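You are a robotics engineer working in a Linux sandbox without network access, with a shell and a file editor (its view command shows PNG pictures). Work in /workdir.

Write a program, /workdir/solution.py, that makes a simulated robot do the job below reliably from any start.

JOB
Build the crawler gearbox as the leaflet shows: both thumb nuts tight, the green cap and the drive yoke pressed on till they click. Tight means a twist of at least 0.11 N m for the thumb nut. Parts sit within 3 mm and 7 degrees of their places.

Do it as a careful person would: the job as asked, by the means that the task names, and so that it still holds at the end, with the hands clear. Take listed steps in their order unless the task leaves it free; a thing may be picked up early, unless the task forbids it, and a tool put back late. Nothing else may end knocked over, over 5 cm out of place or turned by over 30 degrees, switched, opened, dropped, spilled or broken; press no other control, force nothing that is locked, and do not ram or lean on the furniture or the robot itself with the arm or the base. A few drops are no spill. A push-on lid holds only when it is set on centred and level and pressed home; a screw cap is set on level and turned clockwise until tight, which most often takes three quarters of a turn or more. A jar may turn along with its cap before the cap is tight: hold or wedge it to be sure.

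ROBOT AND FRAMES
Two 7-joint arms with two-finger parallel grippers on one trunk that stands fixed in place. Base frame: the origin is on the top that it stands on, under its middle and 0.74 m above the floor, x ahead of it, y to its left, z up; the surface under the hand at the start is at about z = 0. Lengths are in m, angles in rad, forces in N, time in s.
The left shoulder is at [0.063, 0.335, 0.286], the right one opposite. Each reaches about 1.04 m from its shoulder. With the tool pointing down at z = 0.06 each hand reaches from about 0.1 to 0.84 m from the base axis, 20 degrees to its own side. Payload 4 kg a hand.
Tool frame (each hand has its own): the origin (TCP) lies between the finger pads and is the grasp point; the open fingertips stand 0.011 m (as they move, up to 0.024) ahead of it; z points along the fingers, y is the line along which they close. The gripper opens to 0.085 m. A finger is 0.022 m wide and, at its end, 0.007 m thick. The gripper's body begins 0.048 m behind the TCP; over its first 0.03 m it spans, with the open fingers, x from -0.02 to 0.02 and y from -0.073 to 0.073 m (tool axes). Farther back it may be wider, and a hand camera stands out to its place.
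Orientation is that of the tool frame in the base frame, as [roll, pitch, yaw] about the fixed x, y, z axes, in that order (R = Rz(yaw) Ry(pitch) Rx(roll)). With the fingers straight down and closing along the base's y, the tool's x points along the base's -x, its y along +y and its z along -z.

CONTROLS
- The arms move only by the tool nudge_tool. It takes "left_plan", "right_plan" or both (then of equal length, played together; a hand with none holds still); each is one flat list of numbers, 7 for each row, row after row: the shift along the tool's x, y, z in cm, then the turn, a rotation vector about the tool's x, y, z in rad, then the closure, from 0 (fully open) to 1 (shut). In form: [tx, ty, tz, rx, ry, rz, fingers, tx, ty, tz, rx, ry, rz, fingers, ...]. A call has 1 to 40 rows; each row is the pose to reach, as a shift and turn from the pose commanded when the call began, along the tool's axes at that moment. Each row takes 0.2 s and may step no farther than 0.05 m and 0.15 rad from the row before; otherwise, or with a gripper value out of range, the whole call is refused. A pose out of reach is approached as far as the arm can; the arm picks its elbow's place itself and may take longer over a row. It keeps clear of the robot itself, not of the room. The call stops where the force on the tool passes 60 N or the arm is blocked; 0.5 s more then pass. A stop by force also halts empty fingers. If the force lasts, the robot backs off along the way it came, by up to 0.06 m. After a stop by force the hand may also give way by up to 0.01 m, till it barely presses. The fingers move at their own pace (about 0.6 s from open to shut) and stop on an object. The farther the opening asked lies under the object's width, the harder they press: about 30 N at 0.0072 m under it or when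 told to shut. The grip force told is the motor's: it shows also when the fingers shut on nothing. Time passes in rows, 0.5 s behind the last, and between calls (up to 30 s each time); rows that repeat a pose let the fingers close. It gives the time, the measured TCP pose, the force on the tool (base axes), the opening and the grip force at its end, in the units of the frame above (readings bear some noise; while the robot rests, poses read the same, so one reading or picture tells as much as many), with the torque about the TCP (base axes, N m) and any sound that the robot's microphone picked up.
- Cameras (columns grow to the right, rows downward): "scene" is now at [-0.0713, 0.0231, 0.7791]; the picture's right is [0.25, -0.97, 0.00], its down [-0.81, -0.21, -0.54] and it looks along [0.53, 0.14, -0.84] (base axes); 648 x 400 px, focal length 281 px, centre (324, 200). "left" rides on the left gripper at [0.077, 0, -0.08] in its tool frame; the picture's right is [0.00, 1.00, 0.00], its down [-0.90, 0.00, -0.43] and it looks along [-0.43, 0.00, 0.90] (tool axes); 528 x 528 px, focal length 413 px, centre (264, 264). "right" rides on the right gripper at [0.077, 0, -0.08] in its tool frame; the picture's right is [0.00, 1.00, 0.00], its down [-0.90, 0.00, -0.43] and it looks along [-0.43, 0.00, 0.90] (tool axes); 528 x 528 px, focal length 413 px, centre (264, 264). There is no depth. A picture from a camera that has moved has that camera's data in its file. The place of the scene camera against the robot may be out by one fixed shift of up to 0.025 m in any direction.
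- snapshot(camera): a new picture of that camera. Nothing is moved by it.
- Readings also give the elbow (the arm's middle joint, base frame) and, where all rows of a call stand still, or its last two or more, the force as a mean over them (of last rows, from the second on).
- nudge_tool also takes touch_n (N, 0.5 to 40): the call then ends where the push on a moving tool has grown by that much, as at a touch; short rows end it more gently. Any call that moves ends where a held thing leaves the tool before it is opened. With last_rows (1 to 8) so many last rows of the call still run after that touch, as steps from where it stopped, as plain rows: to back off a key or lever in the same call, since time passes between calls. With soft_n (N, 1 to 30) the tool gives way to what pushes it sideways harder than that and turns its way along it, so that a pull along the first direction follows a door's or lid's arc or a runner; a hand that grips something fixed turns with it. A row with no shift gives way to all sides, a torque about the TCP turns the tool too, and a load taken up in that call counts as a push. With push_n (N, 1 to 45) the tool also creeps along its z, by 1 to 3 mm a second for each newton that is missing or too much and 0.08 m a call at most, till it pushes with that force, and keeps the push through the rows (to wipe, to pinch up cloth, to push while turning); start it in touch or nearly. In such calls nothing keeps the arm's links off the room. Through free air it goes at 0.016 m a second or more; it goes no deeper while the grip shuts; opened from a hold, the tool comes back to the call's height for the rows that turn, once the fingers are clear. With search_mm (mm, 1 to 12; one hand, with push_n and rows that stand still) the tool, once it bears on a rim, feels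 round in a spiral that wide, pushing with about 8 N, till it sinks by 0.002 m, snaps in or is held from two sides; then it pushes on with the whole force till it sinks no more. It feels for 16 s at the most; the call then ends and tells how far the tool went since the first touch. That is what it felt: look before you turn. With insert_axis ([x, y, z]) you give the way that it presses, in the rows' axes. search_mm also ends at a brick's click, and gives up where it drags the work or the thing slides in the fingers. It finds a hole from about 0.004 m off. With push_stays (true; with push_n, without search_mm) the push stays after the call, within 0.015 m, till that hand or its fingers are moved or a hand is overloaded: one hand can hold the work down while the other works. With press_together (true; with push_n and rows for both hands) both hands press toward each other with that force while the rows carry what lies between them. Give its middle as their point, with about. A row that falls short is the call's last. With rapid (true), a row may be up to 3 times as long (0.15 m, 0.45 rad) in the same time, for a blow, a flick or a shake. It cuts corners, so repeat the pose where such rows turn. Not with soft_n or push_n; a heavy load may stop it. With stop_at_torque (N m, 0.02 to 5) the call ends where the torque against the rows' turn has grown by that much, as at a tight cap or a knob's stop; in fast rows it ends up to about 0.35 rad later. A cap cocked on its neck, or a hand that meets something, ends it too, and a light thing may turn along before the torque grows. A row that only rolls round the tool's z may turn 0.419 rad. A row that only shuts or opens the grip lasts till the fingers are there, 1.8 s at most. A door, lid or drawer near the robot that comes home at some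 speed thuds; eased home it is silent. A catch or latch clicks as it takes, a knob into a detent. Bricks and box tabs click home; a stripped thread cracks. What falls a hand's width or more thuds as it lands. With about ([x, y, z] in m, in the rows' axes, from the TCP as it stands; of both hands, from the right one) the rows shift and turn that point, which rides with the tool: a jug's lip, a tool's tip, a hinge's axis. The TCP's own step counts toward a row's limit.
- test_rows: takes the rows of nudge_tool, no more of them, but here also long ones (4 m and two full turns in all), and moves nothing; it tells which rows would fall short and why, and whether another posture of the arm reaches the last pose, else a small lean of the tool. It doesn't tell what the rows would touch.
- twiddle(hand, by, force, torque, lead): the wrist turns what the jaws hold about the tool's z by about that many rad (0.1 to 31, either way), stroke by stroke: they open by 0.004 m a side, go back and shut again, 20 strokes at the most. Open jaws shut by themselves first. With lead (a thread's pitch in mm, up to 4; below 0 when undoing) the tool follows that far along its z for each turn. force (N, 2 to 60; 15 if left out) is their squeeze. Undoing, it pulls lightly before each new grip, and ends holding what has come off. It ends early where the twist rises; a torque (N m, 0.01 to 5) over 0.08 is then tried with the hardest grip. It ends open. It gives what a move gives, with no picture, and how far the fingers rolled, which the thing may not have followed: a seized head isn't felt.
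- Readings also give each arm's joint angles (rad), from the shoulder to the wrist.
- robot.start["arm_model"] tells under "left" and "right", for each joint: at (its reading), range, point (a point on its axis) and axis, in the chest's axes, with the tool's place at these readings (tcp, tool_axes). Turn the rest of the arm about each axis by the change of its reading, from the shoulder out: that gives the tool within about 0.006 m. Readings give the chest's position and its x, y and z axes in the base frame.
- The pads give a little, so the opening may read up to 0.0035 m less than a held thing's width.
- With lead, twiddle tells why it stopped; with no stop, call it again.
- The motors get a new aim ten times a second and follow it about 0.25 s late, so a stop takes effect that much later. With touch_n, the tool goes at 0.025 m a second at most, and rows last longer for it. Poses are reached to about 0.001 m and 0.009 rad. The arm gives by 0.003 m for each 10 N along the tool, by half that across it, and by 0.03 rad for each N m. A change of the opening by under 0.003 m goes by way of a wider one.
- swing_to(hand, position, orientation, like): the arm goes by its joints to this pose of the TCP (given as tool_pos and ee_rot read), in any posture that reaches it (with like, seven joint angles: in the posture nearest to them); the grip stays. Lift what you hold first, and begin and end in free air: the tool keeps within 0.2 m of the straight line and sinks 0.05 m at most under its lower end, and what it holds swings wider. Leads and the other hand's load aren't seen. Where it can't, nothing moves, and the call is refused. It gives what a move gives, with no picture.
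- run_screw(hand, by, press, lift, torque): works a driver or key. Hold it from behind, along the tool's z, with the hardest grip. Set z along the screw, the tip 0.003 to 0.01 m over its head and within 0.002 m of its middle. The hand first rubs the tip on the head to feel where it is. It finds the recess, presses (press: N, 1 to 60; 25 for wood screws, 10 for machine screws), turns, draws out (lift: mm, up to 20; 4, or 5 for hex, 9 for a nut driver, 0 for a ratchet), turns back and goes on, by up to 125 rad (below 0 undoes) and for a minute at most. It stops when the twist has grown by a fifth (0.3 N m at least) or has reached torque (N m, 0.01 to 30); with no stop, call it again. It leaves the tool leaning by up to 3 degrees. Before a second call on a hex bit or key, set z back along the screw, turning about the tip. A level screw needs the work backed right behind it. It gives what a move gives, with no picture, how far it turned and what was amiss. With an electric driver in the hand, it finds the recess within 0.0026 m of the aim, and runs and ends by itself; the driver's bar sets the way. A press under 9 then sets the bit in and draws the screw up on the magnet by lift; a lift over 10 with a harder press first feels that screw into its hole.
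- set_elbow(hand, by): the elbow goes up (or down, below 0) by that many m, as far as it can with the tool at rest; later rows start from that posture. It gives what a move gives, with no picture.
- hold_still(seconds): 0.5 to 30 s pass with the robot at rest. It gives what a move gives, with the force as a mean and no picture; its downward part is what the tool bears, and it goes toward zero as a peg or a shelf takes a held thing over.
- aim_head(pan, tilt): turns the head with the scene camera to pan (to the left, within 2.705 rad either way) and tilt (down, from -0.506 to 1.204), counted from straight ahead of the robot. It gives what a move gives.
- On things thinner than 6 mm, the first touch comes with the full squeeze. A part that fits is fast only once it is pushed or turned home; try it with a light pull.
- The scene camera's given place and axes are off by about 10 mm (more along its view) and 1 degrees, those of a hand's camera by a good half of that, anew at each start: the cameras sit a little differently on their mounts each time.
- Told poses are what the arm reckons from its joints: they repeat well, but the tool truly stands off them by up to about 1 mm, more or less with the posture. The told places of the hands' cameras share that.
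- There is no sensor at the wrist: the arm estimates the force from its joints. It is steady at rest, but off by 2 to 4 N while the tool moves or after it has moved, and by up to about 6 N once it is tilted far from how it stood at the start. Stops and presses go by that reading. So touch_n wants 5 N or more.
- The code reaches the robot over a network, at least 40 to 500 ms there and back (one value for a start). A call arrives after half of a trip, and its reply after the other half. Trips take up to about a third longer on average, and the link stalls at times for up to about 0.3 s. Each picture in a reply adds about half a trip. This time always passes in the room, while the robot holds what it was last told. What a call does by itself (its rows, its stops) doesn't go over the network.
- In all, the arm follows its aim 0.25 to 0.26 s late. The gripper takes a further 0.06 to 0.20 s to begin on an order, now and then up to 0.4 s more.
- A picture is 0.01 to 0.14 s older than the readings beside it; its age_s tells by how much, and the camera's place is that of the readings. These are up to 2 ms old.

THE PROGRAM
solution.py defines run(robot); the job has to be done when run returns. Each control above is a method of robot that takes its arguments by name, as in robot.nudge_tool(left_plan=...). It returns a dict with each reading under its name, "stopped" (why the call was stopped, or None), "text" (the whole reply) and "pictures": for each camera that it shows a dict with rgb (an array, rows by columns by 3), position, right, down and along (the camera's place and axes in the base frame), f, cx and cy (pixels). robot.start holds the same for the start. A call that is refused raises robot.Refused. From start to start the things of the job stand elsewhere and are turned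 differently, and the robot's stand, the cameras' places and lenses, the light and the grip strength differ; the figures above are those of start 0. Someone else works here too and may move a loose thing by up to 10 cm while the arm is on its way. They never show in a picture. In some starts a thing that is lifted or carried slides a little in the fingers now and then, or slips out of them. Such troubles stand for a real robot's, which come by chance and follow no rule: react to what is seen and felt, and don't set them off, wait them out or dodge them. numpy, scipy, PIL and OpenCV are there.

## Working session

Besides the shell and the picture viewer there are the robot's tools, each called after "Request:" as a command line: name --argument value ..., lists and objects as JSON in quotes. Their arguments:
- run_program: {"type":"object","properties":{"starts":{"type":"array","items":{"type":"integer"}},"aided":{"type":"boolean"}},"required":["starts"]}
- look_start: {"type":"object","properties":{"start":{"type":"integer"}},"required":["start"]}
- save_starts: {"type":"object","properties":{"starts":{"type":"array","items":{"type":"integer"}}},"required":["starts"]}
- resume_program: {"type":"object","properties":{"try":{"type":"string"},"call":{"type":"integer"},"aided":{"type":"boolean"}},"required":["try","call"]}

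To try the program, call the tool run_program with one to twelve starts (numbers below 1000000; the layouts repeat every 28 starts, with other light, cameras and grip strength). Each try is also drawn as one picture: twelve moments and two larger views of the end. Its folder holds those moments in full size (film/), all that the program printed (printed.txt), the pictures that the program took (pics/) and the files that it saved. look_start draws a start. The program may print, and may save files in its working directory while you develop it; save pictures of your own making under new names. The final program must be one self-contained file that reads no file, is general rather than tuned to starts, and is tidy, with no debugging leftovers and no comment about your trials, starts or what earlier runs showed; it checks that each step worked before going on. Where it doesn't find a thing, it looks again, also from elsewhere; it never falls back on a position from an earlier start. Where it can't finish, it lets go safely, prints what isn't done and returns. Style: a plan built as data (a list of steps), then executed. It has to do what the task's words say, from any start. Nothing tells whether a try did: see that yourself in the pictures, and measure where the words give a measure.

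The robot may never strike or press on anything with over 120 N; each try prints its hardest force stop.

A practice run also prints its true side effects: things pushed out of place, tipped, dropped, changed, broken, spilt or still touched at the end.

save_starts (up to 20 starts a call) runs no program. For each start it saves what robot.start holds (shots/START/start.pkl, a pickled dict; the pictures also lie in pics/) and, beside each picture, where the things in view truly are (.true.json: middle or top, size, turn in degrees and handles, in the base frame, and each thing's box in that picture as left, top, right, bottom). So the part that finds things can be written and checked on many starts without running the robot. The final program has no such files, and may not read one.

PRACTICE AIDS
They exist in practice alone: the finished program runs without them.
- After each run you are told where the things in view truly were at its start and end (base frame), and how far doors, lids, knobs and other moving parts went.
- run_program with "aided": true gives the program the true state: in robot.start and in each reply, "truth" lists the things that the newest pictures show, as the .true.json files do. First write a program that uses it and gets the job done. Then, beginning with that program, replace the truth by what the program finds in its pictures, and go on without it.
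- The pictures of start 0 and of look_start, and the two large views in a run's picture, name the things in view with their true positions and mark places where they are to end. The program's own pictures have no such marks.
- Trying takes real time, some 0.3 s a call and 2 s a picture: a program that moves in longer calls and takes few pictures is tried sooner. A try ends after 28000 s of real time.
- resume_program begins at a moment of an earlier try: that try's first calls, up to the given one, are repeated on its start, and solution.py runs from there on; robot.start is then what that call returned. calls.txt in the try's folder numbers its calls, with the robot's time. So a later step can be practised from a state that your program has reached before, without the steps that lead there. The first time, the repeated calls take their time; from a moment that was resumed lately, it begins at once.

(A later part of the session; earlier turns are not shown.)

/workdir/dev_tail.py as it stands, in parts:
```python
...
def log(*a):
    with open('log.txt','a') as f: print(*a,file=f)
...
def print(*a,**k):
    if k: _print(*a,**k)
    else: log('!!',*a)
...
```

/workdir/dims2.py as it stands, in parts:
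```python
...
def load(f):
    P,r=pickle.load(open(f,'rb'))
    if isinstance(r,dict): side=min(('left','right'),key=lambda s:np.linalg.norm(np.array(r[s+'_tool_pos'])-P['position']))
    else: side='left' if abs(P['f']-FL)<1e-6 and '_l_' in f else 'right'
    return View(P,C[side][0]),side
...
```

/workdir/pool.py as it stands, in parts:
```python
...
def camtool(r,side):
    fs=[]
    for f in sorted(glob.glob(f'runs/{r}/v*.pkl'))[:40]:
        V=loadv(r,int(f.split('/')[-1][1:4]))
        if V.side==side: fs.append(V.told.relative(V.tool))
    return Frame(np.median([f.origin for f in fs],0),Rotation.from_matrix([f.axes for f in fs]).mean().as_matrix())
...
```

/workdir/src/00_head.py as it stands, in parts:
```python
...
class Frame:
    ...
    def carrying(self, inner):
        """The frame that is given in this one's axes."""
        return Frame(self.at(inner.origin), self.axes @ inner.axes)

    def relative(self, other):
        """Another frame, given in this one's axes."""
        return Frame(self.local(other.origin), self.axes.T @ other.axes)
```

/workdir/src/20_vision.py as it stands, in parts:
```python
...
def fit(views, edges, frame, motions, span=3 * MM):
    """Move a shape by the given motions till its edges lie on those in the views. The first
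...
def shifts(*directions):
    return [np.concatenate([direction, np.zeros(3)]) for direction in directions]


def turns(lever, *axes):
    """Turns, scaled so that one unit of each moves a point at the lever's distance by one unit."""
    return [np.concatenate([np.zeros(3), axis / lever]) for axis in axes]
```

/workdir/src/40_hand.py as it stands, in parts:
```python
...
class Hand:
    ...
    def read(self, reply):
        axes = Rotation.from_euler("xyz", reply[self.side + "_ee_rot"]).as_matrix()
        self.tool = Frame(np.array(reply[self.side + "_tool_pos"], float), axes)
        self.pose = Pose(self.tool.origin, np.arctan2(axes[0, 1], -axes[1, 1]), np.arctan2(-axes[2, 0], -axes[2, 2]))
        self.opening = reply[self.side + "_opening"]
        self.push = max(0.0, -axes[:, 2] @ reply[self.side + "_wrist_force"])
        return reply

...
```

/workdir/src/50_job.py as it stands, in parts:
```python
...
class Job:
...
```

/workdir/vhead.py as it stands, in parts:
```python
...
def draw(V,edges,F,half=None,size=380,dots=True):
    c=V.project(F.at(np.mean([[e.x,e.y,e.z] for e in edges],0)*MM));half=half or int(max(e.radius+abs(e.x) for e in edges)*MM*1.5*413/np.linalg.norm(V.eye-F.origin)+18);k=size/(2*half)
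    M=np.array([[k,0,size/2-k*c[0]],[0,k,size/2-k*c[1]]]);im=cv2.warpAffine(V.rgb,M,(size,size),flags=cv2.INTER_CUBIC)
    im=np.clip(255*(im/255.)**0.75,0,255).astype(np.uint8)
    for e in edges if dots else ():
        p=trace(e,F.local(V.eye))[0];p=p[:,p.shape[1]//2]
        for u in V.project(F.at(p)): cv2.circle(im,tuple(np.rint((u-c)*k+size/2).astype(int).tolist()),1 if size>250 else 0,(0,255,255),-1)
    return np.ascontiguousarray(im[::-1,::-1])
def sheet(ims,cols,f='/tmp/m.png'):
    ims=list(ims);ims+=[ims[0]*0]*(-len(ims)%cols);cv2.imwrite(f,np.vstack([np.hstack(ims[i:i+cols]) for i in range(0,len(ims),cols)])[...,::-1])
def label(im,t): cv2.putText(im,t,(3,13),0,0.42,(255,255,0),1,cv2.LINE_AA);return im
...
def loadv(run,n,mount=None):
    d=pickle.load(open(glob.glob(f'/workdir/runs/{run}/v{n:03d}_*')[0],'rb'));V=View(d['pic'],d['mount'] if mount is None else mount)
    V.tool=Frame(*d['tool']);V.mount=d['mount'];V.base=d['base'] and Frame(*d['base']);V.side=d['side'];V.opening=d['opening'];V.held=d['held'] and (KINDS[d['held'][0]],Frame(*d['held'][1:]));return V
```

Request:
run_program --starts '[2,4,5,6,7,8,9,10,11,12]'

```text
start 2: the program ran to its end; ended at 620 s after 442 calls; force stops 0; side effects: none; picture: runs/021_start2/film.png
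truly, at the start (base frame, m): ball bearing middle [0.377, -0.102, 0.004], turned -147.0 degrees; ball bearing middle [0.134, 0.025, 0.004], turned 87.0 degrees; ball bearing middle [0.062, 0.145, 0.004], turned 92.0 degrees; ball bearing middle [0.255, 0.14, 0.004], turned 77.0 degrees; ball bearing middle [0.348, 0.258, 0.004], turned 98.0 degrees; ball bearing middle [0.149, 0.074, 0.004], turned 5.0 degrees; long shaft middle [0.382, 0.035, 0.039], turned -90.0 degrees; short shaft middle [0.382, -0.01, 0.029], turned -90.0 degrees; output shaft middle [0.382, 0.08, 0.034], turned -90.0 degrees; small gear middle [0.153, -0.092, 0.008], turned -172.0 degrees; idler gear middle [0.217, -0.285, 0.008], turned -136.0 degrees; large gear middle [0.049, -0.224, 0.008], turned 10.0 degrees; spur gear middle [0.314, -0.272, 0.006], turned -32.0 degrees; bearing bridge middle [0.311, -0.081, 0.016], turned -89.0 degrees; spacer middle [0.047, -0.071, 0.012], turned 117.0 degrees; spacer middle [0.106, -0.092, 0.012], turned 77.0 degrees
truly, at the end (base frame, m): ball bearing middle [0.062, 0.145, 0.004], turned 92.0 degrees; ball bearing middle [0.348, 0.258, 0.004], turned 98.0 degrees; small gear middle [0.227, -0.006, 0.031], turned 127.0 degrees; idler gear middle [0.227, -0.035, 0.031], turned -136.0 degrees; large gear middle [0.227, -0.08, 0.031], turned 9.0 degrees; spur gear middle [0.314, -0.272, 0.006], turned -32.0 degrees; bearing bridge middle [0.311, -0.081, 0.016], turned -89.0 degrees; spacer middle [0.057, 0.039, 0.008], turned 4.0 degrees; spacer middle [0.106, -0.092, 0.012], turned 78.0 degrees; thumb nut middle [0.253, 0.216, 0.009], turned -27.0 degrees; retaining cap middle [0.261, -0.197, 0.008], turned -164.0 degrees; drive yoke middle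 [0.124, -0.274, 0.012], turned -180.0 degrees; shaft holder middle [0.382, 0.035, 0.009], turned -90.0 degrees; leaflet middle [0.552, 0.042, 0.133], turned -95.0 degrees
se Trouble(f"the {step.name} is not in place")
<run_path>.Trouble: the first spacer is not in place

start 4: the program ran to its end; ended at 782 s after 452 calls; force stops 0; side effects: none; picture: runs/021_start4/film.png
truly, at the start (base frame, m): ball bearing middle [0.073, -0.056, 0.004], turned -107.0 degrees; ball bearing middle [0.225, 0.278, 0.004], turned 74.0 degrees; ball bearing middle [0.142, 0.011, 0.004], turned 167.0 degrees; ball bearing middle [0.31, 0.171, 0.004], turned 180.0 degrees; ball bearing middle [0.336, 0.316, 0.004], turned -136.0 degrees; ball bearing middle [0.197, 0.23, 0.004], turned 106.0 degrees; long shaft middle [0.375, 0.069, 0.039], turned -86.0 degrees; short shaft middle [0.378, 0.024, 0.029], turned -86.0 degrees; output shaft middle [0.371, 0.114, 0.034], turned -86.0 degrees; small gear middle [0.115, -0.038, 0.008], turned -179.0 degrees; idler gear middle [0.341, -0.111, 0.008], turned -40.0 degrees; large gear middle [0.113, 0.116, 0.008], turned 163.0 degrees; spur gear middle [0.084, -0.223, 0.006], turned -156.0 degrees; bearing bridge middle [0.31, 0.053, 0.016], turned -90.0 degrees; spacer middle [0.381, 0.192, 0.012], turned -35.0 degrees; spacer middle [0.28, -0.103, 0.012], turned -79.0 degrees
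truly, at the end (base frame, m): ball bearing middle [0.073, -0.056, 0.004], turned -107.0 degrees; ball bearing middle [0.225, 0.278, 0.004], turned 74.0 degrees; ball bearing middle [0.336, 0.316, 0.004], turned -136.0 degrees; long shaft middle [0.227, 0.095, 0.041], turned -85.0 degrees; short shaft middle [0.227, 0.065, 0.031], turned -85.0 degrees; output shaft middle [0.227, 0.02, 0.036], turned -85.0 degrees; small gear middle [0.227, 0.095, 0.031], turned -179.0 degrees; idler gear middle [0.227, 0.065, 0.031], turned -40.0 degrees; large gear middle [0.227, 0.02, 0.031], turned 163.0 degrees; spur gear middle [0.084, -0.223, 0.006], turned -156.0 degrees; bearing bridge middle [0.31, 0.053, 0.016], turned -90.0 degrees; spacer middle [0.381, 0.192, 0.012], turned -35.0 degrees; spacer middle [0.28, -0.103, 0.012], turned -79.0 degrees; thumb nut middle [0.351, 0.376, 0.009], turned -27.0 degrees; thumb nut middle [0.252, 0.219, 0.009], turned 95.0 degrees; drive yoke middle [0.243, -0.134, 0.012], turned 110.0 degrees
se Trouble(f"the {step.name} is not in place")
<run_path>.Trouble: the first spacer is not in place

start 5: the program ran to its end; ended at 1004 s after 563 calls; force stops 0; side effects: none; picture: runs/021_start5/film.png
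truly, at the start (base frame, m): ball bearing middle [0.265, 0.057, 0.004], turned 49.0 degrees; ball bearing middle [0.389, 0.059, 0.004], turned 73.0 degrees; ball bearing middle [0.294, 0.19, 0.004], turned 63.0 degrees; ball bearing middle [0.159, -0.066, 0.004], turned 148.0 degrees; ball bearing middle [0.125, 0.132, 0.004], turned 70.0 degrees; ball bearing middle [0.18, 0.296, 0.004], turned -99.0 degrees; long shaft middle [0.468, 0.005, 0.039], turned -88.0 degrees; short shaft middle [0.469, -0.04, 0.029], turned -88.0 degrees; output shaft middle [0.467, 0.05, 0.034], turned -88.0 degrees; small gear middle [0.348, -0.222, 0.008], turned -136.0 degrees; idler gear middle [0.438, -0.369, 0.008], turned 107.0 degrees; large gear middle [0.176, -0.262, 0.008], turned 164.0 degrees; spur gear middle [0.431, -0.246, 0.006], turned 161.0 degrees; bearing bridge middle [0.398, -0.071, 0.016], turned -96.0 degrees; spacer middle [0.268, -0.366, 0.012], turned -40.0 degrees; thumb nut middle [0.423, 0.159, 0.009], turned -140.0 degrees
truly, at the end (base frame, m): ball bearing middle [0.294, 0.19, 0.004], turned 63.0 degrees; ball bearing middle [0.277, -0.055, 0.02], turned 148.0 degrees; ball bearing middle [0.125, 0.132, 0.004], turned 70.0 degrees; ball bearing middle [0.18, 0.296, 0.004], turned -99.0 degrees; long shaft middle [0.277, -0.055, 0.041], turned -88.0 degrees; short shaft middle [0.277, -0.085, 0.031], turned -88.0 degrees; output shaft middle [0.278, -0.13, 0.036], turned -89.0 degrees; small gear middle [0.277, -0.055, 0.031], turned -136.0 degrees; idler gear middle [0.278, -0.085, 0.031], turned 107.0 degrees; large gear middle [0.278, -0.13, 0.031], turned 164.0 degrees; spur gear middle [0.431, -0.246, 0.006], turned 161.0 degrees; bearing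 bridge middle [0.398, -0.071, 0.016], turned -96.0 degrees; spacer middle [0.16, 0.02, 0.012], turned 14.0 degrees; spacer middle [0.277, -0.01, 0.028], turned -40.0 degrees; thumb nut middle [0.423, 0.159, 0.009], turned -140.0 degrees; thumb nut middle [0.199, 0.123, 0.009], turned 95.0 degrees
e Trouble(f"the {step.name} is not in place")
<run_path>.Trouble: the second spacer is not in place

start 6: the program ran to its end; ended at 487 s after 307 calls; force stops 0; side effects: none; picture: runs/021_start6/film.png
truly, at the start (base frame, m): ball bearing middle [0.272, 0.139, 0.004], turned -84.0 degrees; ball bearing middle [0.244, 0.361, 0.004], turned 149.0 degrees; ball bearing middle [0.349, 0.221, 0.004], turned -27.0 degrees; ball bearing middle [0.366, 0.14, 0.004], turned -69.0 degrees; ball bearing middle [0.155, 0.006, 0.004], turned -88.0 degrees; ball bearing middle [0.146, 0.105, 0.004], turned -175.0 degrees; long shaft middle [0.4, -0.015, 0.039], turned -96.0 degrees; short shaft middle [0.395, -0.06, 0.029], turned -96.0 degrees; output shaft middle [0.405, 0.029, 0.034], turned -96.0 degrees; small gear middle [0.44, -0.297, 0.008], turned -63.0 degrees; idler gear middle [0.364, -0.264, 0.008], turned 32.0 degrees; large gear middle [0.406, -0.18, 0.008], turned -157.0 degrees; spur gear middle [0.271, -0.243, 0.006], turned -156.0 degrees; bearing bridge middle [0.329, -0.071, 0.016], turned -86.0 degrees; spacer middle [0.302, 0.207, 0.012], turned -138.0 degrees; spacer middle [0.158, -0.239, 0.012], turned -131.0 degrees
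truly, at the end (base frame, m): ball bearing middle [0.227, -0.08, 0.02], turned -83.0 degrees; ball bearing middle [0.244, 0.361, 0.004], turned 149.0 degrees; ball bearing middle [0.349, 0.221, 0.004], turned -27.0 degrees; ball bearing middle [0.366, 0.14, 0.004], turned -69.0 degrees; ball bearing middle [0.227, -0.005, 0.02], turned -28.0 degrees; ball bearing middle [0.227, -0.035, 0.02], turned -174.0 degrees; long shaft middle [0.227, -0.005, 0.041], turned -96.0 degrees; short shaft middle [0.281, -0.045, 0.009], turned -97.0 degrees; output shaft middle [0.405, 0.029, 0.034], turned -96.0 degrees; small gear middle [0.44, -0.297, 0.008], turned -63.0 degrees; idler gear middle [0.364, -0.264, 0.008], turned 32.0 degrees; large gear middle [0.406, -0.18, 0.008], turned -157.0 degrees; spur gear middle [0.271, -0.243, 0.006], turned -156.0 degrees; bearing bridge middle [0.329, -0.071, 0.016], turned -86.0 degrees; spacer middle [0.302, 0.207, 0.012], turned -138.0 degrees; spacer middle [0.158, -0.239, 0.012], turned -131.0 degrees
ise Trouble(f"the {step.name} is not in place")
<run_path>.Trouble: the short shaft is not in place

start 7: the program ran to its end; ended at 1919 s after 826 calls; force stops 0; side effects: none; picture: runs/021_start7/film.png
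truly, at the start (base frame, m): ball bearing middle [0.205, 0.17, 0.004], turned 87.0 degrees; ball bearing middle [0.115, 0.07, 0.004], turned 52.0 degrees; ball bearing middle [0.121, -0.014, 0.004], turned -168.0 degrees; ball bearing middle [0.32, 0.117, 0.004], turned -56.0 degrees; ball bearing middle [0.186, 0.279, 0.004], turned 21.0 degrees; ball bearing middle [0.439, -0.056, 0.004], turned -159.0 degrees; long shaft middle [0.384, 0.033, 0.039], turned -93.0 degrees; short shaft middle [0.382, -0.012, 0.029], turned -93.0 degrees; output shaft middle [0.387, 0.078, 0.034], turned -93.0 degrees; small gear middle [0.166, -0.226, 0.008], turned 40.0 degrees; idler gear middle [0.379, -0.081, 0.008], turned -89.0 degrees; large gear middle [0.123, -0.1, 0.008], turned 159.0 degrees; spur gear middle [0.271, -0.243, 0.006], turned 171.0 degrees; bearing bridge middle [0.316, -0.082, 0.016], turned -93.0 degrees; spacer middle [0.426, 0.157, 0.012], turned -26.0 degrees; spacer middle [0.036, -0.123, 0.012], turned -63.0 degrees
truly, at the end (base frame, m): ball bearing middle [0.227, -0.035, 0.049], turned 86.0 degrees; ball bearing middle [0.227, -0.08, 0.049], turned 17.0 degrees; long shaft middle [0.227, -0.006, 0.041], turned -94.0 degrees; short shaft middle [0.227, -0.035, 0.031], turned -96.0 degrees; idler gear middle [0.227, -0.035, 0.031], turned -44.0 degrees; large gear middle [0.227, -0.08, 0.031], turned 159.0 degrees; spur gear middle [0.227, -0.006, 0.059], turned 163.0 degrees; bearing bridge middle [0.227, -0.043, 0.045], turned -90.0 degrees; thumb nut middle [0.227, 0.04, 0.054], turned -68.0 degrees; thumb nut middle [0.227, -0.125, 0.054], turned 167.0 degrees; retaining cap middle [0.226, 0.023, 0.069], turned -120.0 degrees; drive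 yoke middle [0.227, -0.08, 0.066], turned -90.0 degrees; plate rest middle [0.316, -0.084, 0.006], turned -93.0 degrees; shaft holder middle [0.384, 0.033, 0.009], turned -93.0 degrees; leaflet middle [0.572, -0.07, 0.133], turned -89.0 degrees
raise Trouble(f"the {step.name} is not in place")
<run_path>.Trouble: the green cap is not in place

start 8: the program ran to its end; ended at 945 s after 527 calls; force stops 0; side effects: none; picture: runs/021_start8/film.png
truly, at the start (base frame, m): ball bearing middle [0.173, 0.038, 0.004], turned 21.0 degrees; ball bearing middle [0.272, 0.345, 0.004], turned 13.0 degrees; ball bearing middle [0.356, 0.169, 0.004], turned 30.0 degrees; ball bearing middle [0.426, 0.192, 0.004], turned -52.0 degrees; ball bearing middle [0.317, 0.26, 0.004], turned 26.0 degrees; ball bearing middle [0.428, 0.315, 0.004], turned 130.0 degrees; long shaft middle [0.464, 0.079, 0.039], turned -93.0 degrees; short shaft middle [0.462, 0.034, 0.029], turned -93.0 degrees; output shaft middle [0.466, 0.124, 0.034], turned -93.0 degrees; small gear middle [0.162, -0.013, 0.008], turned -78.0 degrees; idler gear middle [0.37, -0.239, 0.008], turned 64.0 degrees; large gear middle [0.191, -0.34, 0.008], turned 177.0 degrees; spur gear middle [0.499, -0.281, 0.006], turned 57.0 degrees; bearing bridge middle [0.383, 0.012, 0.016], turned -77.0 degrees; spacer middle [0.47, -0.112, 0.012], turned -19.0 degrees; spacer middle [0.427, 0.246, 0.012], turned 65.0 degrees
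truly, at the end (base frame, m): ball bearing middle [0.277, 0.045, 0.02], turned 20.0 degrees; ball bearing middle [0.272, 0.345, 0.004], turned 13.0 degrees; ball bearing middle [0.317, 0.26, 0.004], turned 26.0 degrees; ball bearing middle [0.428, 0.315, 0.004], turned 130.0 degrees; long shaft middle [0.277, 0.045, 0.041], turned -93.0 degrees; short shaft middle [0.277, 0.015, 0.031], turned -93.0 degrees; output shaft middle [0.277, -0.03, 0.036], turned -93.0 degrees; small gear middle [0.277, 0.045, 0.031], turned -47.0 degrees; idler gear middle [0.277, 0.015, 0.031], turned 64.0 degrees; large gear middle [0.277, -0.03, 0.031], turned 132.0 degrees; spur gear middle [0.499, -0.281, 0.006], turned 57.0 degrees; bearing bridge middle [0.383, 0.012, 0.016], turned -77.0 degrees; spacer middle [0.277, 0.09, 0.028], turned -19.0 degrees; spacer middle [0.427, 0.246, 0.012], turned 65.0 degrees; thumb nut middle [0.112, 0.198, 0.009], turned 108.0 degrees; thumb nut middle [0.168, 0.098, 0.009], turned 80.0 degrees
e Trouble(f"the {step.name} is not in place")
<run_path>.Trouble: the second spacer is not in place

start 9: the program ran to its end; ended at 1494 s after 768 calls; force stops 0; side effects: none; picture: runs/021_start9/film.png
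truly, at the start (base frame, m): ball bearing middle [0.209, -0.19, 0.004], turned 34.0 degrees; ball bearing middle [0.134, 0.029, 0.004], turned 50.0 degrees; ball bearing middle [0.414, -0.173, 0.004], turned -92.0 degrees; ball bearing middle [0.361, 0.182, 0.004], turned 29.0 degrees; ball bearing middle [0.436, 0.104, 0.004], turned 6.0 degrees; ball bearing middle [0.129, 0.142, 0.004], turned 63.0 degrees; long shaft middle [0.375, 0.035, 0.039], turned -92.0 degrees; short shaft middle [0.373, -0.01, 0.029], turned -92.0 degrees; output shaft middle [0.377, 0.08, 0.034], turned -92.0 degrees; small gear middle [0.147, -0.189, 0.008], turned 158.0 degrees; idler gear middle [0.422, -0.086, 0.008], turned -54.0 degrees; large gear middle [0.282, -0.233, 0.008], turned -143.0 degrees; spur gear middle [0.193, -0.33, 0.006], turned -74.0 degrees; bearing bridge middle [0.307, -0.042, 0.016], turned -92.0 degrees; spacer middle [0.494, -0.242, 0.012], turned 75.0 degrees; spacer middle [0.34, -0.165, 0.012], turned -86.0 degrees
truly, at the end (base frame, m): ball bearing middle [0.227, -0.08, 0.049], turned 28.0 degrees; ball bearing middle [0.226, -0.035, 0.049], turned -51.0 degrees; short shaft middle [0.227, -0.035, 0.031], turned -90.0 degrees; idler gear middle [0.226, -0.035, 0.031], turned -11.0 degrees; large gear middle [0.227, -0.08, 0.031], turned -142.0 degrees; spur gear middle [0.226, -0.005, 0.059], turned -118.0 degrees; bearing bridge middle [0.227, -0.042, 0.045], turned -90.0 degrees; thumb nut middle [0.227, -0.125, 0.054], turned 79.0 degrees; thumb nut middle [0.227, 0.04, 0.054], turned 5.0 degrees; retaining cap middle [0.226, -0.005, 0.073], turned -30.0 degrees; drive yoke middle [0.227, -0.08, 0.066], turned 89.0 degrees; plate rest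 middle [0.307, -0.043, 0.006], turned -92.0 degrees; shaft holder middle [0.375, 0.035, 0.009], turned -93.0 degrees; leaflet middle [0.572, 0.014, 0.133], turned -89.0 degrees; purple motor driver middle [0.263, -0.416, 0.012], turned -90.0 degrees

start 10: the program ran to its end; ended at 829 s after 547 calls; force stops 0; side effects: none; picture: runs/021_start10/film.png
truly, at the start (base frame, m): ball bearing middle [0.41, -0.171, 0.004], turned -174.0 degrees; ball bearing middle [0.421, 0.147, 0.004], turned -47.0 degrees; ball bearing middle [0.224, 0.002, 0.004], turned -70.0 degrees; ball bearing middle [0.172, 0.033, 0.004], turned 6.0 degrees; ball bearing middle [0.156, -0.122, 0.004], turned -81.0 degrees; ball bearing middle [0.279, 0.071, 0.004], turned 46.0 degrees; long shaft middle [0.446, 0.019, 0.039], turned -104.0 degrees; short shaft middle [0.435, -0.025, 0.029], turned -104.0 degrees; output shaft middle [0.456, 0.063, 0.034], turned -104.0 degrees; small gear middle [0.132, -0.198, 0.008], turned -169.0 degrees; idler gear middle [0.238, -0.374, 0.008], turned -138.0 degrees; large gear middle [0.154, -0.035, 0.008], turned -140.0 degrees; spur gear middle [0.318, -0.302, 0.006], turned 70.0 degrees; bearing bridge middle [0.36, -0.097, 0.016], turned -90.0 degrees; spacer middle [0.248, -0.244, 0.012], turned -158.0 degrees; spacer middle [0.199, 0.07, 0.012], turned 98.0 degrees
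truly, at the end (base frame, m): ball bearing middle [0.421, 0.147, 0.004], turned -47.0 degrees; ball bearing middle [0.277, -0.055, 0.02], turned 19.0 degrees; ball bearing middle [0.172, 0.033, 0.004], turned 6.0 degrees; ball bearing middle [0.279, 0.071, 0.004], turned 46.0 degrees; long shaft middle [0.278, -0.055, 0.041], turned -103.0 degrees; short shaft middle [0.277, -0.085, 0.031], turned -104.0 degrees; output shaft middle [0.277, -0.131, 0.036], turned -103.0 degrees; small gear middle [0.278, -0.055, 0.031], turned 162.0 degrees; idler gear middle [0.277, -0.085, 0.031], turned -139.0 degrees; large gear middle [0.277, -0.131, 0.031], turned -155.0 degrees; spur gear middle [0.318, -0.302, 0.006], turned 70.0 degrees; bearing bridge middle [0.36, -0.097, 0.016], turned -90.0 degrees; spacer middle [0.277, -0.01, 0.028], turned -159.0 degrees; spacer middle [0.199, 0.07, 0.012], turned 98.0 degrees; thumb nut middle [0.175, 0.238, 0.009], turned 35.0 degrees; thumb nut middle [0.304, 0.142, 0.009], turned -129.0 degrees
e Trouble(f"the {step.name} is not in place")
<run_path>.Trouble: the second spacer is not in place

start 11: the program ran to its end; ended at 883 s after 576 calls; force stops 0; side effects: none; picture: runs/021_start11/film.png
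truly, at the start (base frame, m): ball bearing middle [0.3, 0.139, 0.004], turned -164.0 degrees; ball bearing middle [0.247, 0.221, 0.004], turned 18.0 degrees; ball bearing middle [0.469, -0.05, 0.004], turned -108.0 degrees; ball bearing middle [0.428, 0.178, 0.004], turned 140.0 degrees; ball bearing middle [0.41, -0.095, 0.004], turned 167.0 degrees; ball bearing middle [0.154, 0.052, 0.004], turned -12.0 degrees; long shaft middle [0.422, 0.065, 0.039], turned -87.0 degrees; short shaft middle [0.424, 0.02, 0.029], turned -87.0 degrees; output shaft middle [0.419, 0.11, 0.034], turned -87.0 degrees; small gear middle [0.133, -0.135, 0.008], turned 49.0 degrees; idler gear middle [0.185, -0.204, 0.008], turned -150.0 degrees; large gear middle [0.354, -0.156, 0.008], turned -122.0 degrees; spur gear middle [0.048, -0.141, 0.006], turned 137.0 degrees; bearing bridge middle [0.36, 0.003, 0.016], turned -90.0 degrees; spacer middle [0.454, 0.3, 0.012], turned -74.0 degrees; spacer middle [0.48, 0.128, 0.012], turned 118.0 degrees
truly, at the end (base frame, m): ball bearing middle [0.247, 0.221, 0.004], turned 18.0 degrees; ball bearing middle [0.428, 0.178, 0.004], turned 140.0 degrees; ball bearing middle [0.277, 0.045, 0.02], turned -13.0 degrees; long shaft middle [0.277, 0.045, 0.041], turned -86.0 degrees; short shaft middle [0.277, 0.015, 0.031], turned -79.0 degrees; output shaft middle [0.278, -0.031, 0.036], turned -84.0 degrees; small gear middle [0.277, 0.045, 0.031], turned 49.0 degrees; idler gear middle [0.278, 0.015, 0.031], turned -150.0 degrees; large gear middle [0.278, -0.031, 0.031], turned -115.0 degrees; spur gear middle [0.048, -0.141, 0.006], turned 137.0 degrees; bearing bridge middle [0.36, 0.003, 0.016], turned -90.0 degrees; spacer middle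 [0.454, 0.3, 0.012], turned -74.0 degrees; spacer middle [0.277, 0.09, 0.028], turned 178.0 degrees; thumb nut middle [0.119, 0.124, 0.009], turned 2.0 degrees; thumb nut middle [0.179, 0.227, 0.009], turned 110.0 degrees; retaining cap middle [0.311, -0.239, 0.008], turned -47.0 degrees
e Trouble(f"the {step.name} is not in place")
<run_path>.Trouble: the second spacer is not in place

start 12: the program ran to its end; ended at 1382 s after 729 calls; force stops 0; side effects: none; picture: runs/021_start12/film.png
truly, at the start (base frame, m): ball bearing middle [0.161, -0.089, 0.004], turned -2.0 degrees; ball bearing middle [0.215, 0.264, 0.004], turned 140.0 degrees; ball bearing middle [0.194, 0.118, 0.004], turned -51.0 degrees; ball bearing middle [0.295, 0.159, 0.004], turned -109.0 degrees; ball bearing middle [0.115, -0.054, 0.004], turned -133.0 degrees; ball bearing middle [0.435, 0.308, 0.004], turned 144.0 degrees; long shaft middle [0.435, 0.067, 0.039], turned -88.0 degrees; short shaft middle [0.436, 0.022, 0.029], turned -88.0 degrees; output shaft middle [0.433, 0.112, 0.034], turned -88.0 degrees; small gear middle [0.374, 0.177, 0.008], turned -133.0 degrees; idler gear middle [0.151, -0.227, 0.008], turned 138.0 degrees; large gear middle [0.15, 0.05, 0.008], turned 19.0 degrees; spur gear middle [0.173, -0.145, 0.006], turned 6.0 degrees; bearing bridge middle [0.37, -0.015, 0.016], turned -88.0 degrees; spacer middle [0.297, -0.201, 0.012], turned -15.0 degrees; spacer middle [0.431, -0.236, 0.012], turned -48.0 degrees
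truly, at the end (base frame, m): ball bearing middle [0.277, 0.015, 0.049], turned 140.0 degrees; ball bearing middle [0.277, -0.03, 0.049], turned 143.0 degrees; short shaft middle [0.277, 0.015, 0.031], turned -78.0 degrees; idler gear middle [0.277, 0.015, 0.031], turned 123.0 degrees; large gear middle [0.277, -0.03, 0.031], turned 19.0 degrees; spur gear middle [0.278, 0.045, 0.059], turned 6.0 degrees; bearing bridge middle [0.277, 0.008, 0.045], turned -90.0 degrees; thumb nut middle [0.277, 0.09, 0.054], turned 153.0 degrees; thumb nut middle [0.277, -0.075, 0.054], turned 43.0 degrees; retaining cap middle [0.278, 0.045, 0.073], turned -24.0 degrees; drive yoke middle [0.277, -0.03, 0.066], turned -91.0 degrees; plate rest middle [0.37, -0.016, 0.006], turned -88.0 degrees; shaft holder middle [0.435, 0.067, 0.009], turned -88.0 degrees; leaflet middle [0.602, -0.089, 0.133], turned -93.0 degrees; memory card middle [0.261, -0.364, 0.022], turned -90.0 degrees; purple motor driver middle [0.313, -0.366, 0.012], turned -90.0 degrees
```

```bash
cd /workdir; cat > sm.py <<'E'
import sys,re
# compact summary: only picks with something unusual
for r in sys.argv[1:]:
    L=open(f'runs/{r}/log.txt').read().split('\n');cur=None;out=[];tail=[]
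    for l in L:
        if l.startswith(' approach'): cur=dict(t=[l[10:].split('[')[0].strip()[:7]+'/'+('l' if ' left' in l else 'r')+('L' if 'lean 0.00' not in l else '')],odd=False,h=None);out.append(cur)
        elif l.startswith('survey'): out.append(dict(t=[l[:110]],odd='{}' not in l and len(out)==0 or len(out)>0))
        elif cur is None: continue
        elif l.startswith(' located'):
            z=float(l.split('[')[1].split(']')[0].split()[2]);cur['t'].append(l.split()[1]+' z%.1f'%z)
        elif l.startswith(' in_hand'):
            v=eval(l[l.index('['):l.index(']')+1]);cur['t'].append('%.1f,%.1f'%tuple(v[:2]));cur['h']=cur['h'] or v
            if max(abs(a-b) for a,b in zip(v,cur['h']))>.45: cur['odd']=True
        elif l.startswith('   foot'): cur['t'].append('F'+l.split('[')[1].split(']')[0].split()[2])
        elif 'search_mm' in l: cur['t'].append('S');cur['odd']=True
        elif 'heard' in l: cur['t'].append('<'+l.split('heard')[1][2:20]+'>');cur['odd']=True
        elif 'LOST' in l: cur['t'].append(re.sub(r' +',' ',l)[:125]);cur['odd']=True
        elif l.startswith(' check'):
            w=l.split();cur['t'].append('c%s/%s'%(w[3],w[5]));cur['odd']|=abs(float(w[3]))>1.2 or float(w[5])<.3
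        elif l.startswith('!!'): cur['t'].append('!'+l.split(': ',1)[-1][:42]);cur['odd']=True
        elif l.startswith('END') or l.startswith('FAILED') or 'Error' in l: tail.append(l[:90])
    print('==',r,len(out),tail);print(' | '.join(' '.join(c['t']) for c in out if c['odd']))
E
python3 sm.py 021_start{2,4,5,6,7,8,9,10,11,12}
```

```text
== 021_start2 14 ['FAILED the first spacer is not in place']
short s/r v50 z6.4 -0.7,0.7 -0.8,0.2 -0.8,0.1 F8. c0.9/0.65 | small g/l v62 z-0.1 0.2,-0.8 0.2,-0.7 0.2,-0.8 F23. c-2.1/0.57 | spacer/l !the spacer is not where it was | spacer/lL v85 z-0.4 -0.2,-1.2 -0.1,-1.0  LOST #424 nudge_tool from [ 45.3 -94.6 87.7] tcp [ 45.3 -100.6 117.6] to [ 150.1 -115.7 52.2] 0.0 !the left hand did not get there: stopped i | spacer/lL !the spacer is not seen clearly !there is no room to take the spacer
== 021_start4 15 ['FAILED the first spacer is not in place']
spacer/r !the spacer is not where it was | spacer/r !the spacer is not where it was !no spacer was in sight | survey 11 {'bearing': [[72, -55], [225, 280], [336, 318]], 'long shaft': [], 'short shaft': [], 'output shaft' | spacer/r !the spacer is not where it was
== 021_start5 18 ['FAILED the second spacer is not in place']
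bearing/l v38 z0.4 -1.8,-1.2 -1.8,-1.2 -1.8,-1.2 F17.9 S c-0.1/1.00 | short s/l v50 z6.1 -1.4,-1.6 -1.5,-1.1 -1.6,-1.1 F8.1 c0.7/0.62 | spacer/l !the spacer is not where it was | spacer/l v89 z-0.4 -1.8,-0.7 -1.9,-1.1 -1.7,-1.2 F16.1 c-1.0/0.68 !no spacer was in sight | survey 10 {'bearing': [[295, 188], [125, 132], [181, 294]], 'long shaft': [], 'short shaft': [], 'output shaft | spacer/r !the spacer is not where it was !no spacer was in sight | survey 10 {'bearing': [[295, 190], [125, 132], [181, 294]], 'long shaft': [], 'short shaft': [], 'output shaft | spacer/r !the spacer is not where it was
== 021_start6 9 ['FAILED the short shaft is not in place']
bearing/r v26 z-1.0 0.7,0.5 0.7,0.5 0.7,0.5 F17.3 c-1.9/1.00 | short s/r v50 z5.5 -0.1,0.5 -0.1,0.5  LOST #240 nudge_tool from [394.8 -59.2 87.7] tcp [394.7 -59.3 138.8] to [227.1 -34.1 139.5] 0.0 !the right hand did not get there: stopped  !no short shaft was in sight | survey 16 {'bearing': [[350, 223], [367, 141], [246, 361]], 'long shaft': []} | short s/r !the short shaft is not seen clearly | short s/r v65 z5.4 !the fingers did not close on the short sha
== 021_start7 24 ['FAILED the green cap is not in place']
survey 21 {'drive yoke': [[377, -186], [1, -43]]} | bearing/r v26 z-1.2 1.1,-0.1 1.1,-0.0 1.1,-0.0 F17.9 S c0.4/0.81 | long sh/r v44 z7.0 -0.6,0.1 -0.5,0.1 -0.6,0.1 F8. c1.6/0.45 | small g/l v62 z-0.6 -0.1,0.7 -0.0,0.6 -0.0,0.7 F23.4 c-2.8/0.37 | idler g/l v68 z-0.0 0.7,0.9 0.7,1.0 0.7,1.1 F23.4 c-1.3/0.55 | spacer/l v86 z1.0 -0.4,1.0 -0.4,1.1 -0.5,0.5 F16.1 c-0.4/0.59 | bridge/l v92 z11.5 -0.2,0.9 0.2,1.3 -0.1,1.2 F57.2 S c-2.5/0.36 | bearing/l v98 z0.0 -0.1,1.0 -0.1,1.0 -0.1,1.0 F45.8 c-0.8/0.19 | spur ge/l v128 z-0.3 0.0,1.0 -0.0,0.9 0.1,0.9 F52.9 c-0.6/0.25 | drive y/l v134 z-0.7 -0.2,0.8 -0.2,0.9 -0.2,0.8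 F61.6 <snap> c-1.8/0.47 | green c/r v140 z-0.9 0.2,0.8 -0.2,-1.4  LOST #715 nudge_tool from [ 329.3 -280.9 87.7] tcp [ 329.3 -280.8 116.2] to [ 307.4 -134.1 116.3] 0.0 !the right hand did not get there: stopped  | green c/r v145 z-2.4 -2.9,-0.4 -2.7,-0.4 -1.7,-0.3 F73.6 !the right hand did not get there: out of r !no green cap was in sight !no green cap was in sight | survey 0 {'bearing': [], 'long shaft': [], 'short shaft': [], 'output shaft': [], 'small gear': [], 'idler gea | survey 0 {'bearing': [], 'long shaft': [], 'short shaft': [], 'output shaft': [], 'small gear': [], 'idler gea
== 021_start8 16 ['FAILED the second spacer is not in place']
short s/l v50 z5.9 1.6,1.2 1.4,0.5 1.5,0.4 F8. c-0.7/0.46 | small g/l v62 z-1.4 1.3,0.8 1.4,0.8 1.5,0.7 F23.2 c-1.4/0.63 | spacer/l !the spacer is not where it was !no spacer was in sight | survey 10 {'bearing': [[315, 259], [429, 317], [272, 346]], 'long shaft': [], 'short shaft': [], 'output shaft | spacer/l !the spacer is not where it was !no spacer was in sight | survey 10 {'bearing': [[317, 261], [429, 317], [272, 346]], 'long shaft': [], 'short shaft': [], 'output shaft
== 021_start9 24 ['END call 768']
idler g/l v68 z-0.0 0.0,0.8 0.1,0.7 -0.0,0.9 F23. c1.4/0.63 | spacer/l v80 z-1.0 1.6,0.6 1.6,0.5 1.6,0.7 F16.1 c5.5/0.40 | spacer/rL !the spacer is not where it was | bearing/r v109 z-0.3 0.2,-0.4 0.2,-0.4 0.2,-0.4 F53.1 S c-1.3/0.25 | thumb n/r !the right hand did not get there: out of r | thumb n/r v122 z0.2 0.2,-0.3 -0.8,-0.5 -0.8,-0.5 F50.6 c-0.0/0.84 | thumb n/r v128 z-0.1 0.7,-0.5 0.6,-0.4 -1.6,-0.7 F49.5 c-0.1/0.79 | drive y/l v140 z-2.3 1.7,2.4 1.9,2.4 1.8,2.3 <snap | stopped in > F53.8 c-1.1/0.58 | green c/l v146 z-6.0 3.5,1.1 3.3,1.1 3.8,0.8 F73.5 <snap> c-0.9/0.46
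== 021_start10 18 ['FAILED the second spacer is not in place']
bearing/l v32 z0.1 !the fingers did not close on the bearing | bearing/l !the bearing is not where it was | bearing/l v35 z0.4 -0.4,-0.2 -0.4,-0.2 -0.4,-0.2 F18.6 S c0.6/0.78 | bearing/l v41 z0.5 -0.5,-0.2 -0.5,-0.2 -0.5,-0.3 F17.8 S c0.2/0.81 | short s/l v53 z6.2 -0.7,-0.8 -0.8,-0.1 -0.7,-0.1 F8. c0.6/0.55 | spacer/l !the spacer is not where it was !no spacer was in sight | survey 10 {'bearing': [[420, 148], [278, 71], [172, 33]], 'long shaft': [], 'short shaft': [], 'output shaft': | spacer/r !the spacer is not where it was !no spacer was in sight | survey 10 {'bearing': [[420, 148], [278, 71], [172, 33]], 'long shaft': [], 'short shaft': [], 'output shaft':
== 021_start11 18 ['FAILED the second spacer is not in place']
short s/r v50 z6.7 -0.4,-0.2  LOST #236 nudge_tool from [423.8 20.9 6.2] tcp [423.7 21. 57.4] to [423.9 20.8 77.4] 0.0 !the right hand did not get there: stopped  !no short shaft was in sight | survey 16 {'bearing': [[247, 220], [427, 177], [468, -51]], 'long shaft': []} | large g/l v86 z-0.3 -2.1,-0.8  LOST #419 nudge_tool from [ 354.5 -158. 19.3] tcp [ 354.5 -158.4 43.5] to [ 355.1 -158. 112.4] 0.0 !the left hand did not get there: stopped i | large g/l v90 z0.1 -1.7,-0.8 -1.6,-0.8 -1.5,-0.5 F22.9 c-1.8/0.48 | spacer/l v96 z-0.0 -0.9,-0.6 -0.8,-0.9 -0.8,-0.6 F56.8 S c-1.1/0.74 | spacer/l !the spacer is not where it was !no spacer was in sight | survey 10 {'bearing': [[247, 219], [428, 177], [468, -51]], 'long shaft': [], 'short shaft': [], 'output shaft | spacer/l !the spacer is not where it was !no spacer was in sight | survey 10 {'bearing': [[247, 219], [427, 177], [468, -51]], 'long shaft': [], 'short shaft': [], 'output shaft
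== 021_start12 21 ['END call 729']
short s/l v50 z6.1 0.9,0.2 0.8,0.3 0.8,0.2 F14.9 S c1.2/0.42 | spacer/l v80 z-0.4 1.1,0.1 1.2,0.3 1.2,0.6 F16.4 c0.2/0.73 | bearing/l v98 z0.7 -0.0,0.5 -0.1,0.5 -0.1,0.5 F45.8 c0.8/0.15 | bearing/l v110 z0.6 0.1,0.6 0.1,0.6 0.1,0.5 F46.4 c0.2/0.28 | spur ge/l v128 z0.1 0.7,0.5 0.7,0.4 0.7,0.5 F53.1 c-1.6/0.33 | drive y/l v134 z-1.7 1.4,0.3 -1.0,0.2 1.7,0.3 <snap> F53.3 c6.3/0.20 | green c/l v140 z-2.1 0.8,-0.3 0.5,0.8 0.7,0.7 F67.1 <snap> c-0.8/0.26
```

```bash
cd /workdir; cat > t12.py <<'E'
from pool import *
for s in (5,4,2):
    d=pickle.load(open(f'/workdir/shots/{s}/start.pkl','rb'))
    class R: start=d
    for h in Job(R).hands:
        c=camtool(f'020_start{s}',h.side);print(s,h.side,h.tool_in_camera.origin*1000,c.origin*1000,Rotation.from_matrix(c.axes.T@h.tool_in_camera.axes).as_rotvec()*1000)
for r in('020_start5','021_start5'):
    print([l.strip() for l in open(f'runs/{r}/log.txt') if l.startswith('cal')])
E
python3 t12.py; grep -A8 "STEP 2 " runs/021_start5/log.txt | cut -c1-250;  grep -A8 "STEP 2 " runs/020_start5/log.txt | cut -c1-200
```

```text
5 left [  1.02  34.56 105.31] [  0.12  35.86 105.67] [-0.67  0.6   0.4 ]
5 right [ -0.25  35.03 104.91] [ -0.18  35.14 105.2 ] [-1.84 -0.7   0.23]
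4 left [  1.2   34.37 105.01] [  0.42  35.66 105.75] [ 1.7  -2.05 -0.69]
4 right [ -0.52  35.14 104.96] [ -0.06  35.49 105.17] [ 1.02 -0.49 -0.09]
2 left [  0.52  35.13 105.33] [ -0.26  35.03 105.47] [ 0.06  0.92 -0.92]
2 right [ -0.44  34.7  104.96] [ -0.37  35.26 105.14] [ 0.75  0.3  -0.16]
['cal left [ 2.   1.1  5.4 -7.1 -0.6 -1.9] [277.9 -93.2   0. ] -1.5699', 'cal right [-1.2  4.1 -0.8  8.5 11.2  7.3] [277.6 -92.3  -0. ] -1.5712']
['cal left [ 1.9  1.6  4.5 -6.3  0.2 -2.8] [277.8 -93.3   0. ] -1.569', 'cal right [-1.4  4.5 -1.7  8.  11.7  6.5] [277.5 -92.3   0. ] -1.5703']
STEP 2 output lower bearing call 165
 approach bearing [390.4  59.2   0. ] left head -1.57 lean 0.00
 located v38 [390.1  58.5   0.4] yaw 0.000
 in_hand v39 [-1.82, -1.18, 0.0] hold [-0.3  0.  27.5] w21.1 share 1.00
 in_hand v40 [-1.82, -1.16, 0.0] hold [-0.3  0.  27.5] w21.1 share 1.00
 in_hand v41 [-1.82, -1.19, 0.0] hold [-0.3  0.  27.5] w21.1 share 1.00
  #190 nudge_tool {'touch_n': 6.0} t362 [ 277.9 -131.1   45.4] F [-0.1, 2.5, 1.9] M [-0.16, 0.07, 0.07] w21.1 stopped in row 7: TOUCH
   foot [37.5  0.  17.9]
  #191 nudge_tool {'push_n': 10, 'search_mm': 3} t371 [ 276.9 -130.6   44.1] F [0.0, 1.5, 2.4] M [-0.22, 0.07, 0.25] w21.1 went since the first touch: [-0.0009, 0.0008, -0.0014] | stopped in row 3: it sank and bears again, or is held from two sides
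STEP 2 output lower bearing call 166
 approach bearing [126.5 130.3   0. ] right head 1.57 lean 0.00
 located v38 [125.4 132.5  -1.3] yaw 0.000
 in_hand v39 [-0.11, 0.75, 0.0] hold [ 0.2  0.  27.4] w21.5 aimerr [-0.3 -0.2 -0. ]
 in_hand v40 [-0.23, 0.33, 0.0] hold [ 0.2  0.  27.4] w21.5 aimerr [ 0.2 -0.1 -0.3]
 in_hand v41 [-0.08, 0.56, 0.0] hold [ 0.2  0.  27.4] w21.5 aimerr [-0.2  0.3 -0.2]
  #195 nudge_tool {'touch_n': 6.0} t393 [ 277.2 -130.4   44.1] F [1.6, 1.0, 2.5] M [0.04, 0.32, 0.05] w21.5 stopped in row 7: TOUCH
   foot [37.9 -0.3 16.7]
STEP 3 long shaft call 200
```

```bash
cd /workdir; cat > t13.py <<'E'
from pool import *
ims=[]
for r,n0,n1 in (('021_start9',123,124),('021_start9',130,131),('020_start2',45,46),('021_start7',141,142),('021_start7',146,148),('021_start9',147,149)):
    A,B=loadv(r,n0),loadv(r,n1);k,h=A.held;F=A.tool.carrying(h)
    F,s0=fit([A],k.edges,F,shifts(*F.axes.T[:2]));c=A.told.relative(F);G=B.told.carrying(c)
    H,s=fit([B],k.edges,G,shifts(*G.axes.T[:2]));H2,s2=fit([B],k.edges,H,shifts(*G.axes.T)+turns(.02,*G.axes.T[:2]),0);F2,s3=fit([A],k.edges,F,shifts(*F.axes.T)+turns(.02,*F.axes.T[:2]),0)
    f=lambda V,X,Y:(V.tool.axes.T@(X.origin-Y.origin)*1000,np.degrees(V.tool.axes.T@Rotation.from_matrix(X.axes@Y.axes.T).as_rotvec()))
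    print(r,n1,k.name,f(B,H,G)[0],'%.2f %.2f'%(s0,s),*f(B,H2,G),'ref',*f(A,F2,F))
    ims+=[label(draw(V,k.edges,X,half=75,size=300),f'{r[-6:]}:{n}') for V,X,n in((A,F,n0),(B,G,n1))]
sheet(ims,4)
E
python3 t13.py
```

```text
021_start9 124 thumb nut [-0.93 -0.21  0.  ] 0.89 0.84 [-0.91 -0.28 -0.41] [ 0.33 -1.28  0.  ] ref [-0.71 -0.29  0.68] [ 0.88 -0.51 -0.  ]
021_start9 131 thumb nut [-2.21 -0.23  0.  ] 0.96 0.77 [-0.98 -0.13 -1.71] [ 0.15 -0.74  0.  ] ref [-0.92 -0.09  0.98] [ 0.1  -0.45 -0.  ]
020_start2 46 bearing [ 1.04 -0.02 -0.  ] 1.00 0.95 [-0.57 -0.02  2.07] [ 0.47 -0.23  0.  ] ref [-0.72  0.01  0.89] [ 0.15 -0.2  -0.  ]
021_start7 142 green cap [-0.34 -2.15 -0.  ] 0.26 0.28 [-0.96 -2.29  1.37] [0.56 4.14 0.04] ref [-0.66  0.04  0.96] [ 0.24 -1.12 -0.  ]
021_start7 148 green cap [1.55 0.18 0.  ] 0.28 0.12 [-0.94 -0.01  4.62] [0.55 1.25 0.  ] ref [-0.46 -0.05  0.29] [ 0.51 -3.78 -0.02]
021_start9 149 green cap [ 0.31 -0.34  0.  ] 0.24 0.29 [-0.72 -0.51  2.2 ] [ 1.84  2.75 -0.03] ref [-1.72 -0.28  2.55] [ 1.55 -3.78  0.07]
```

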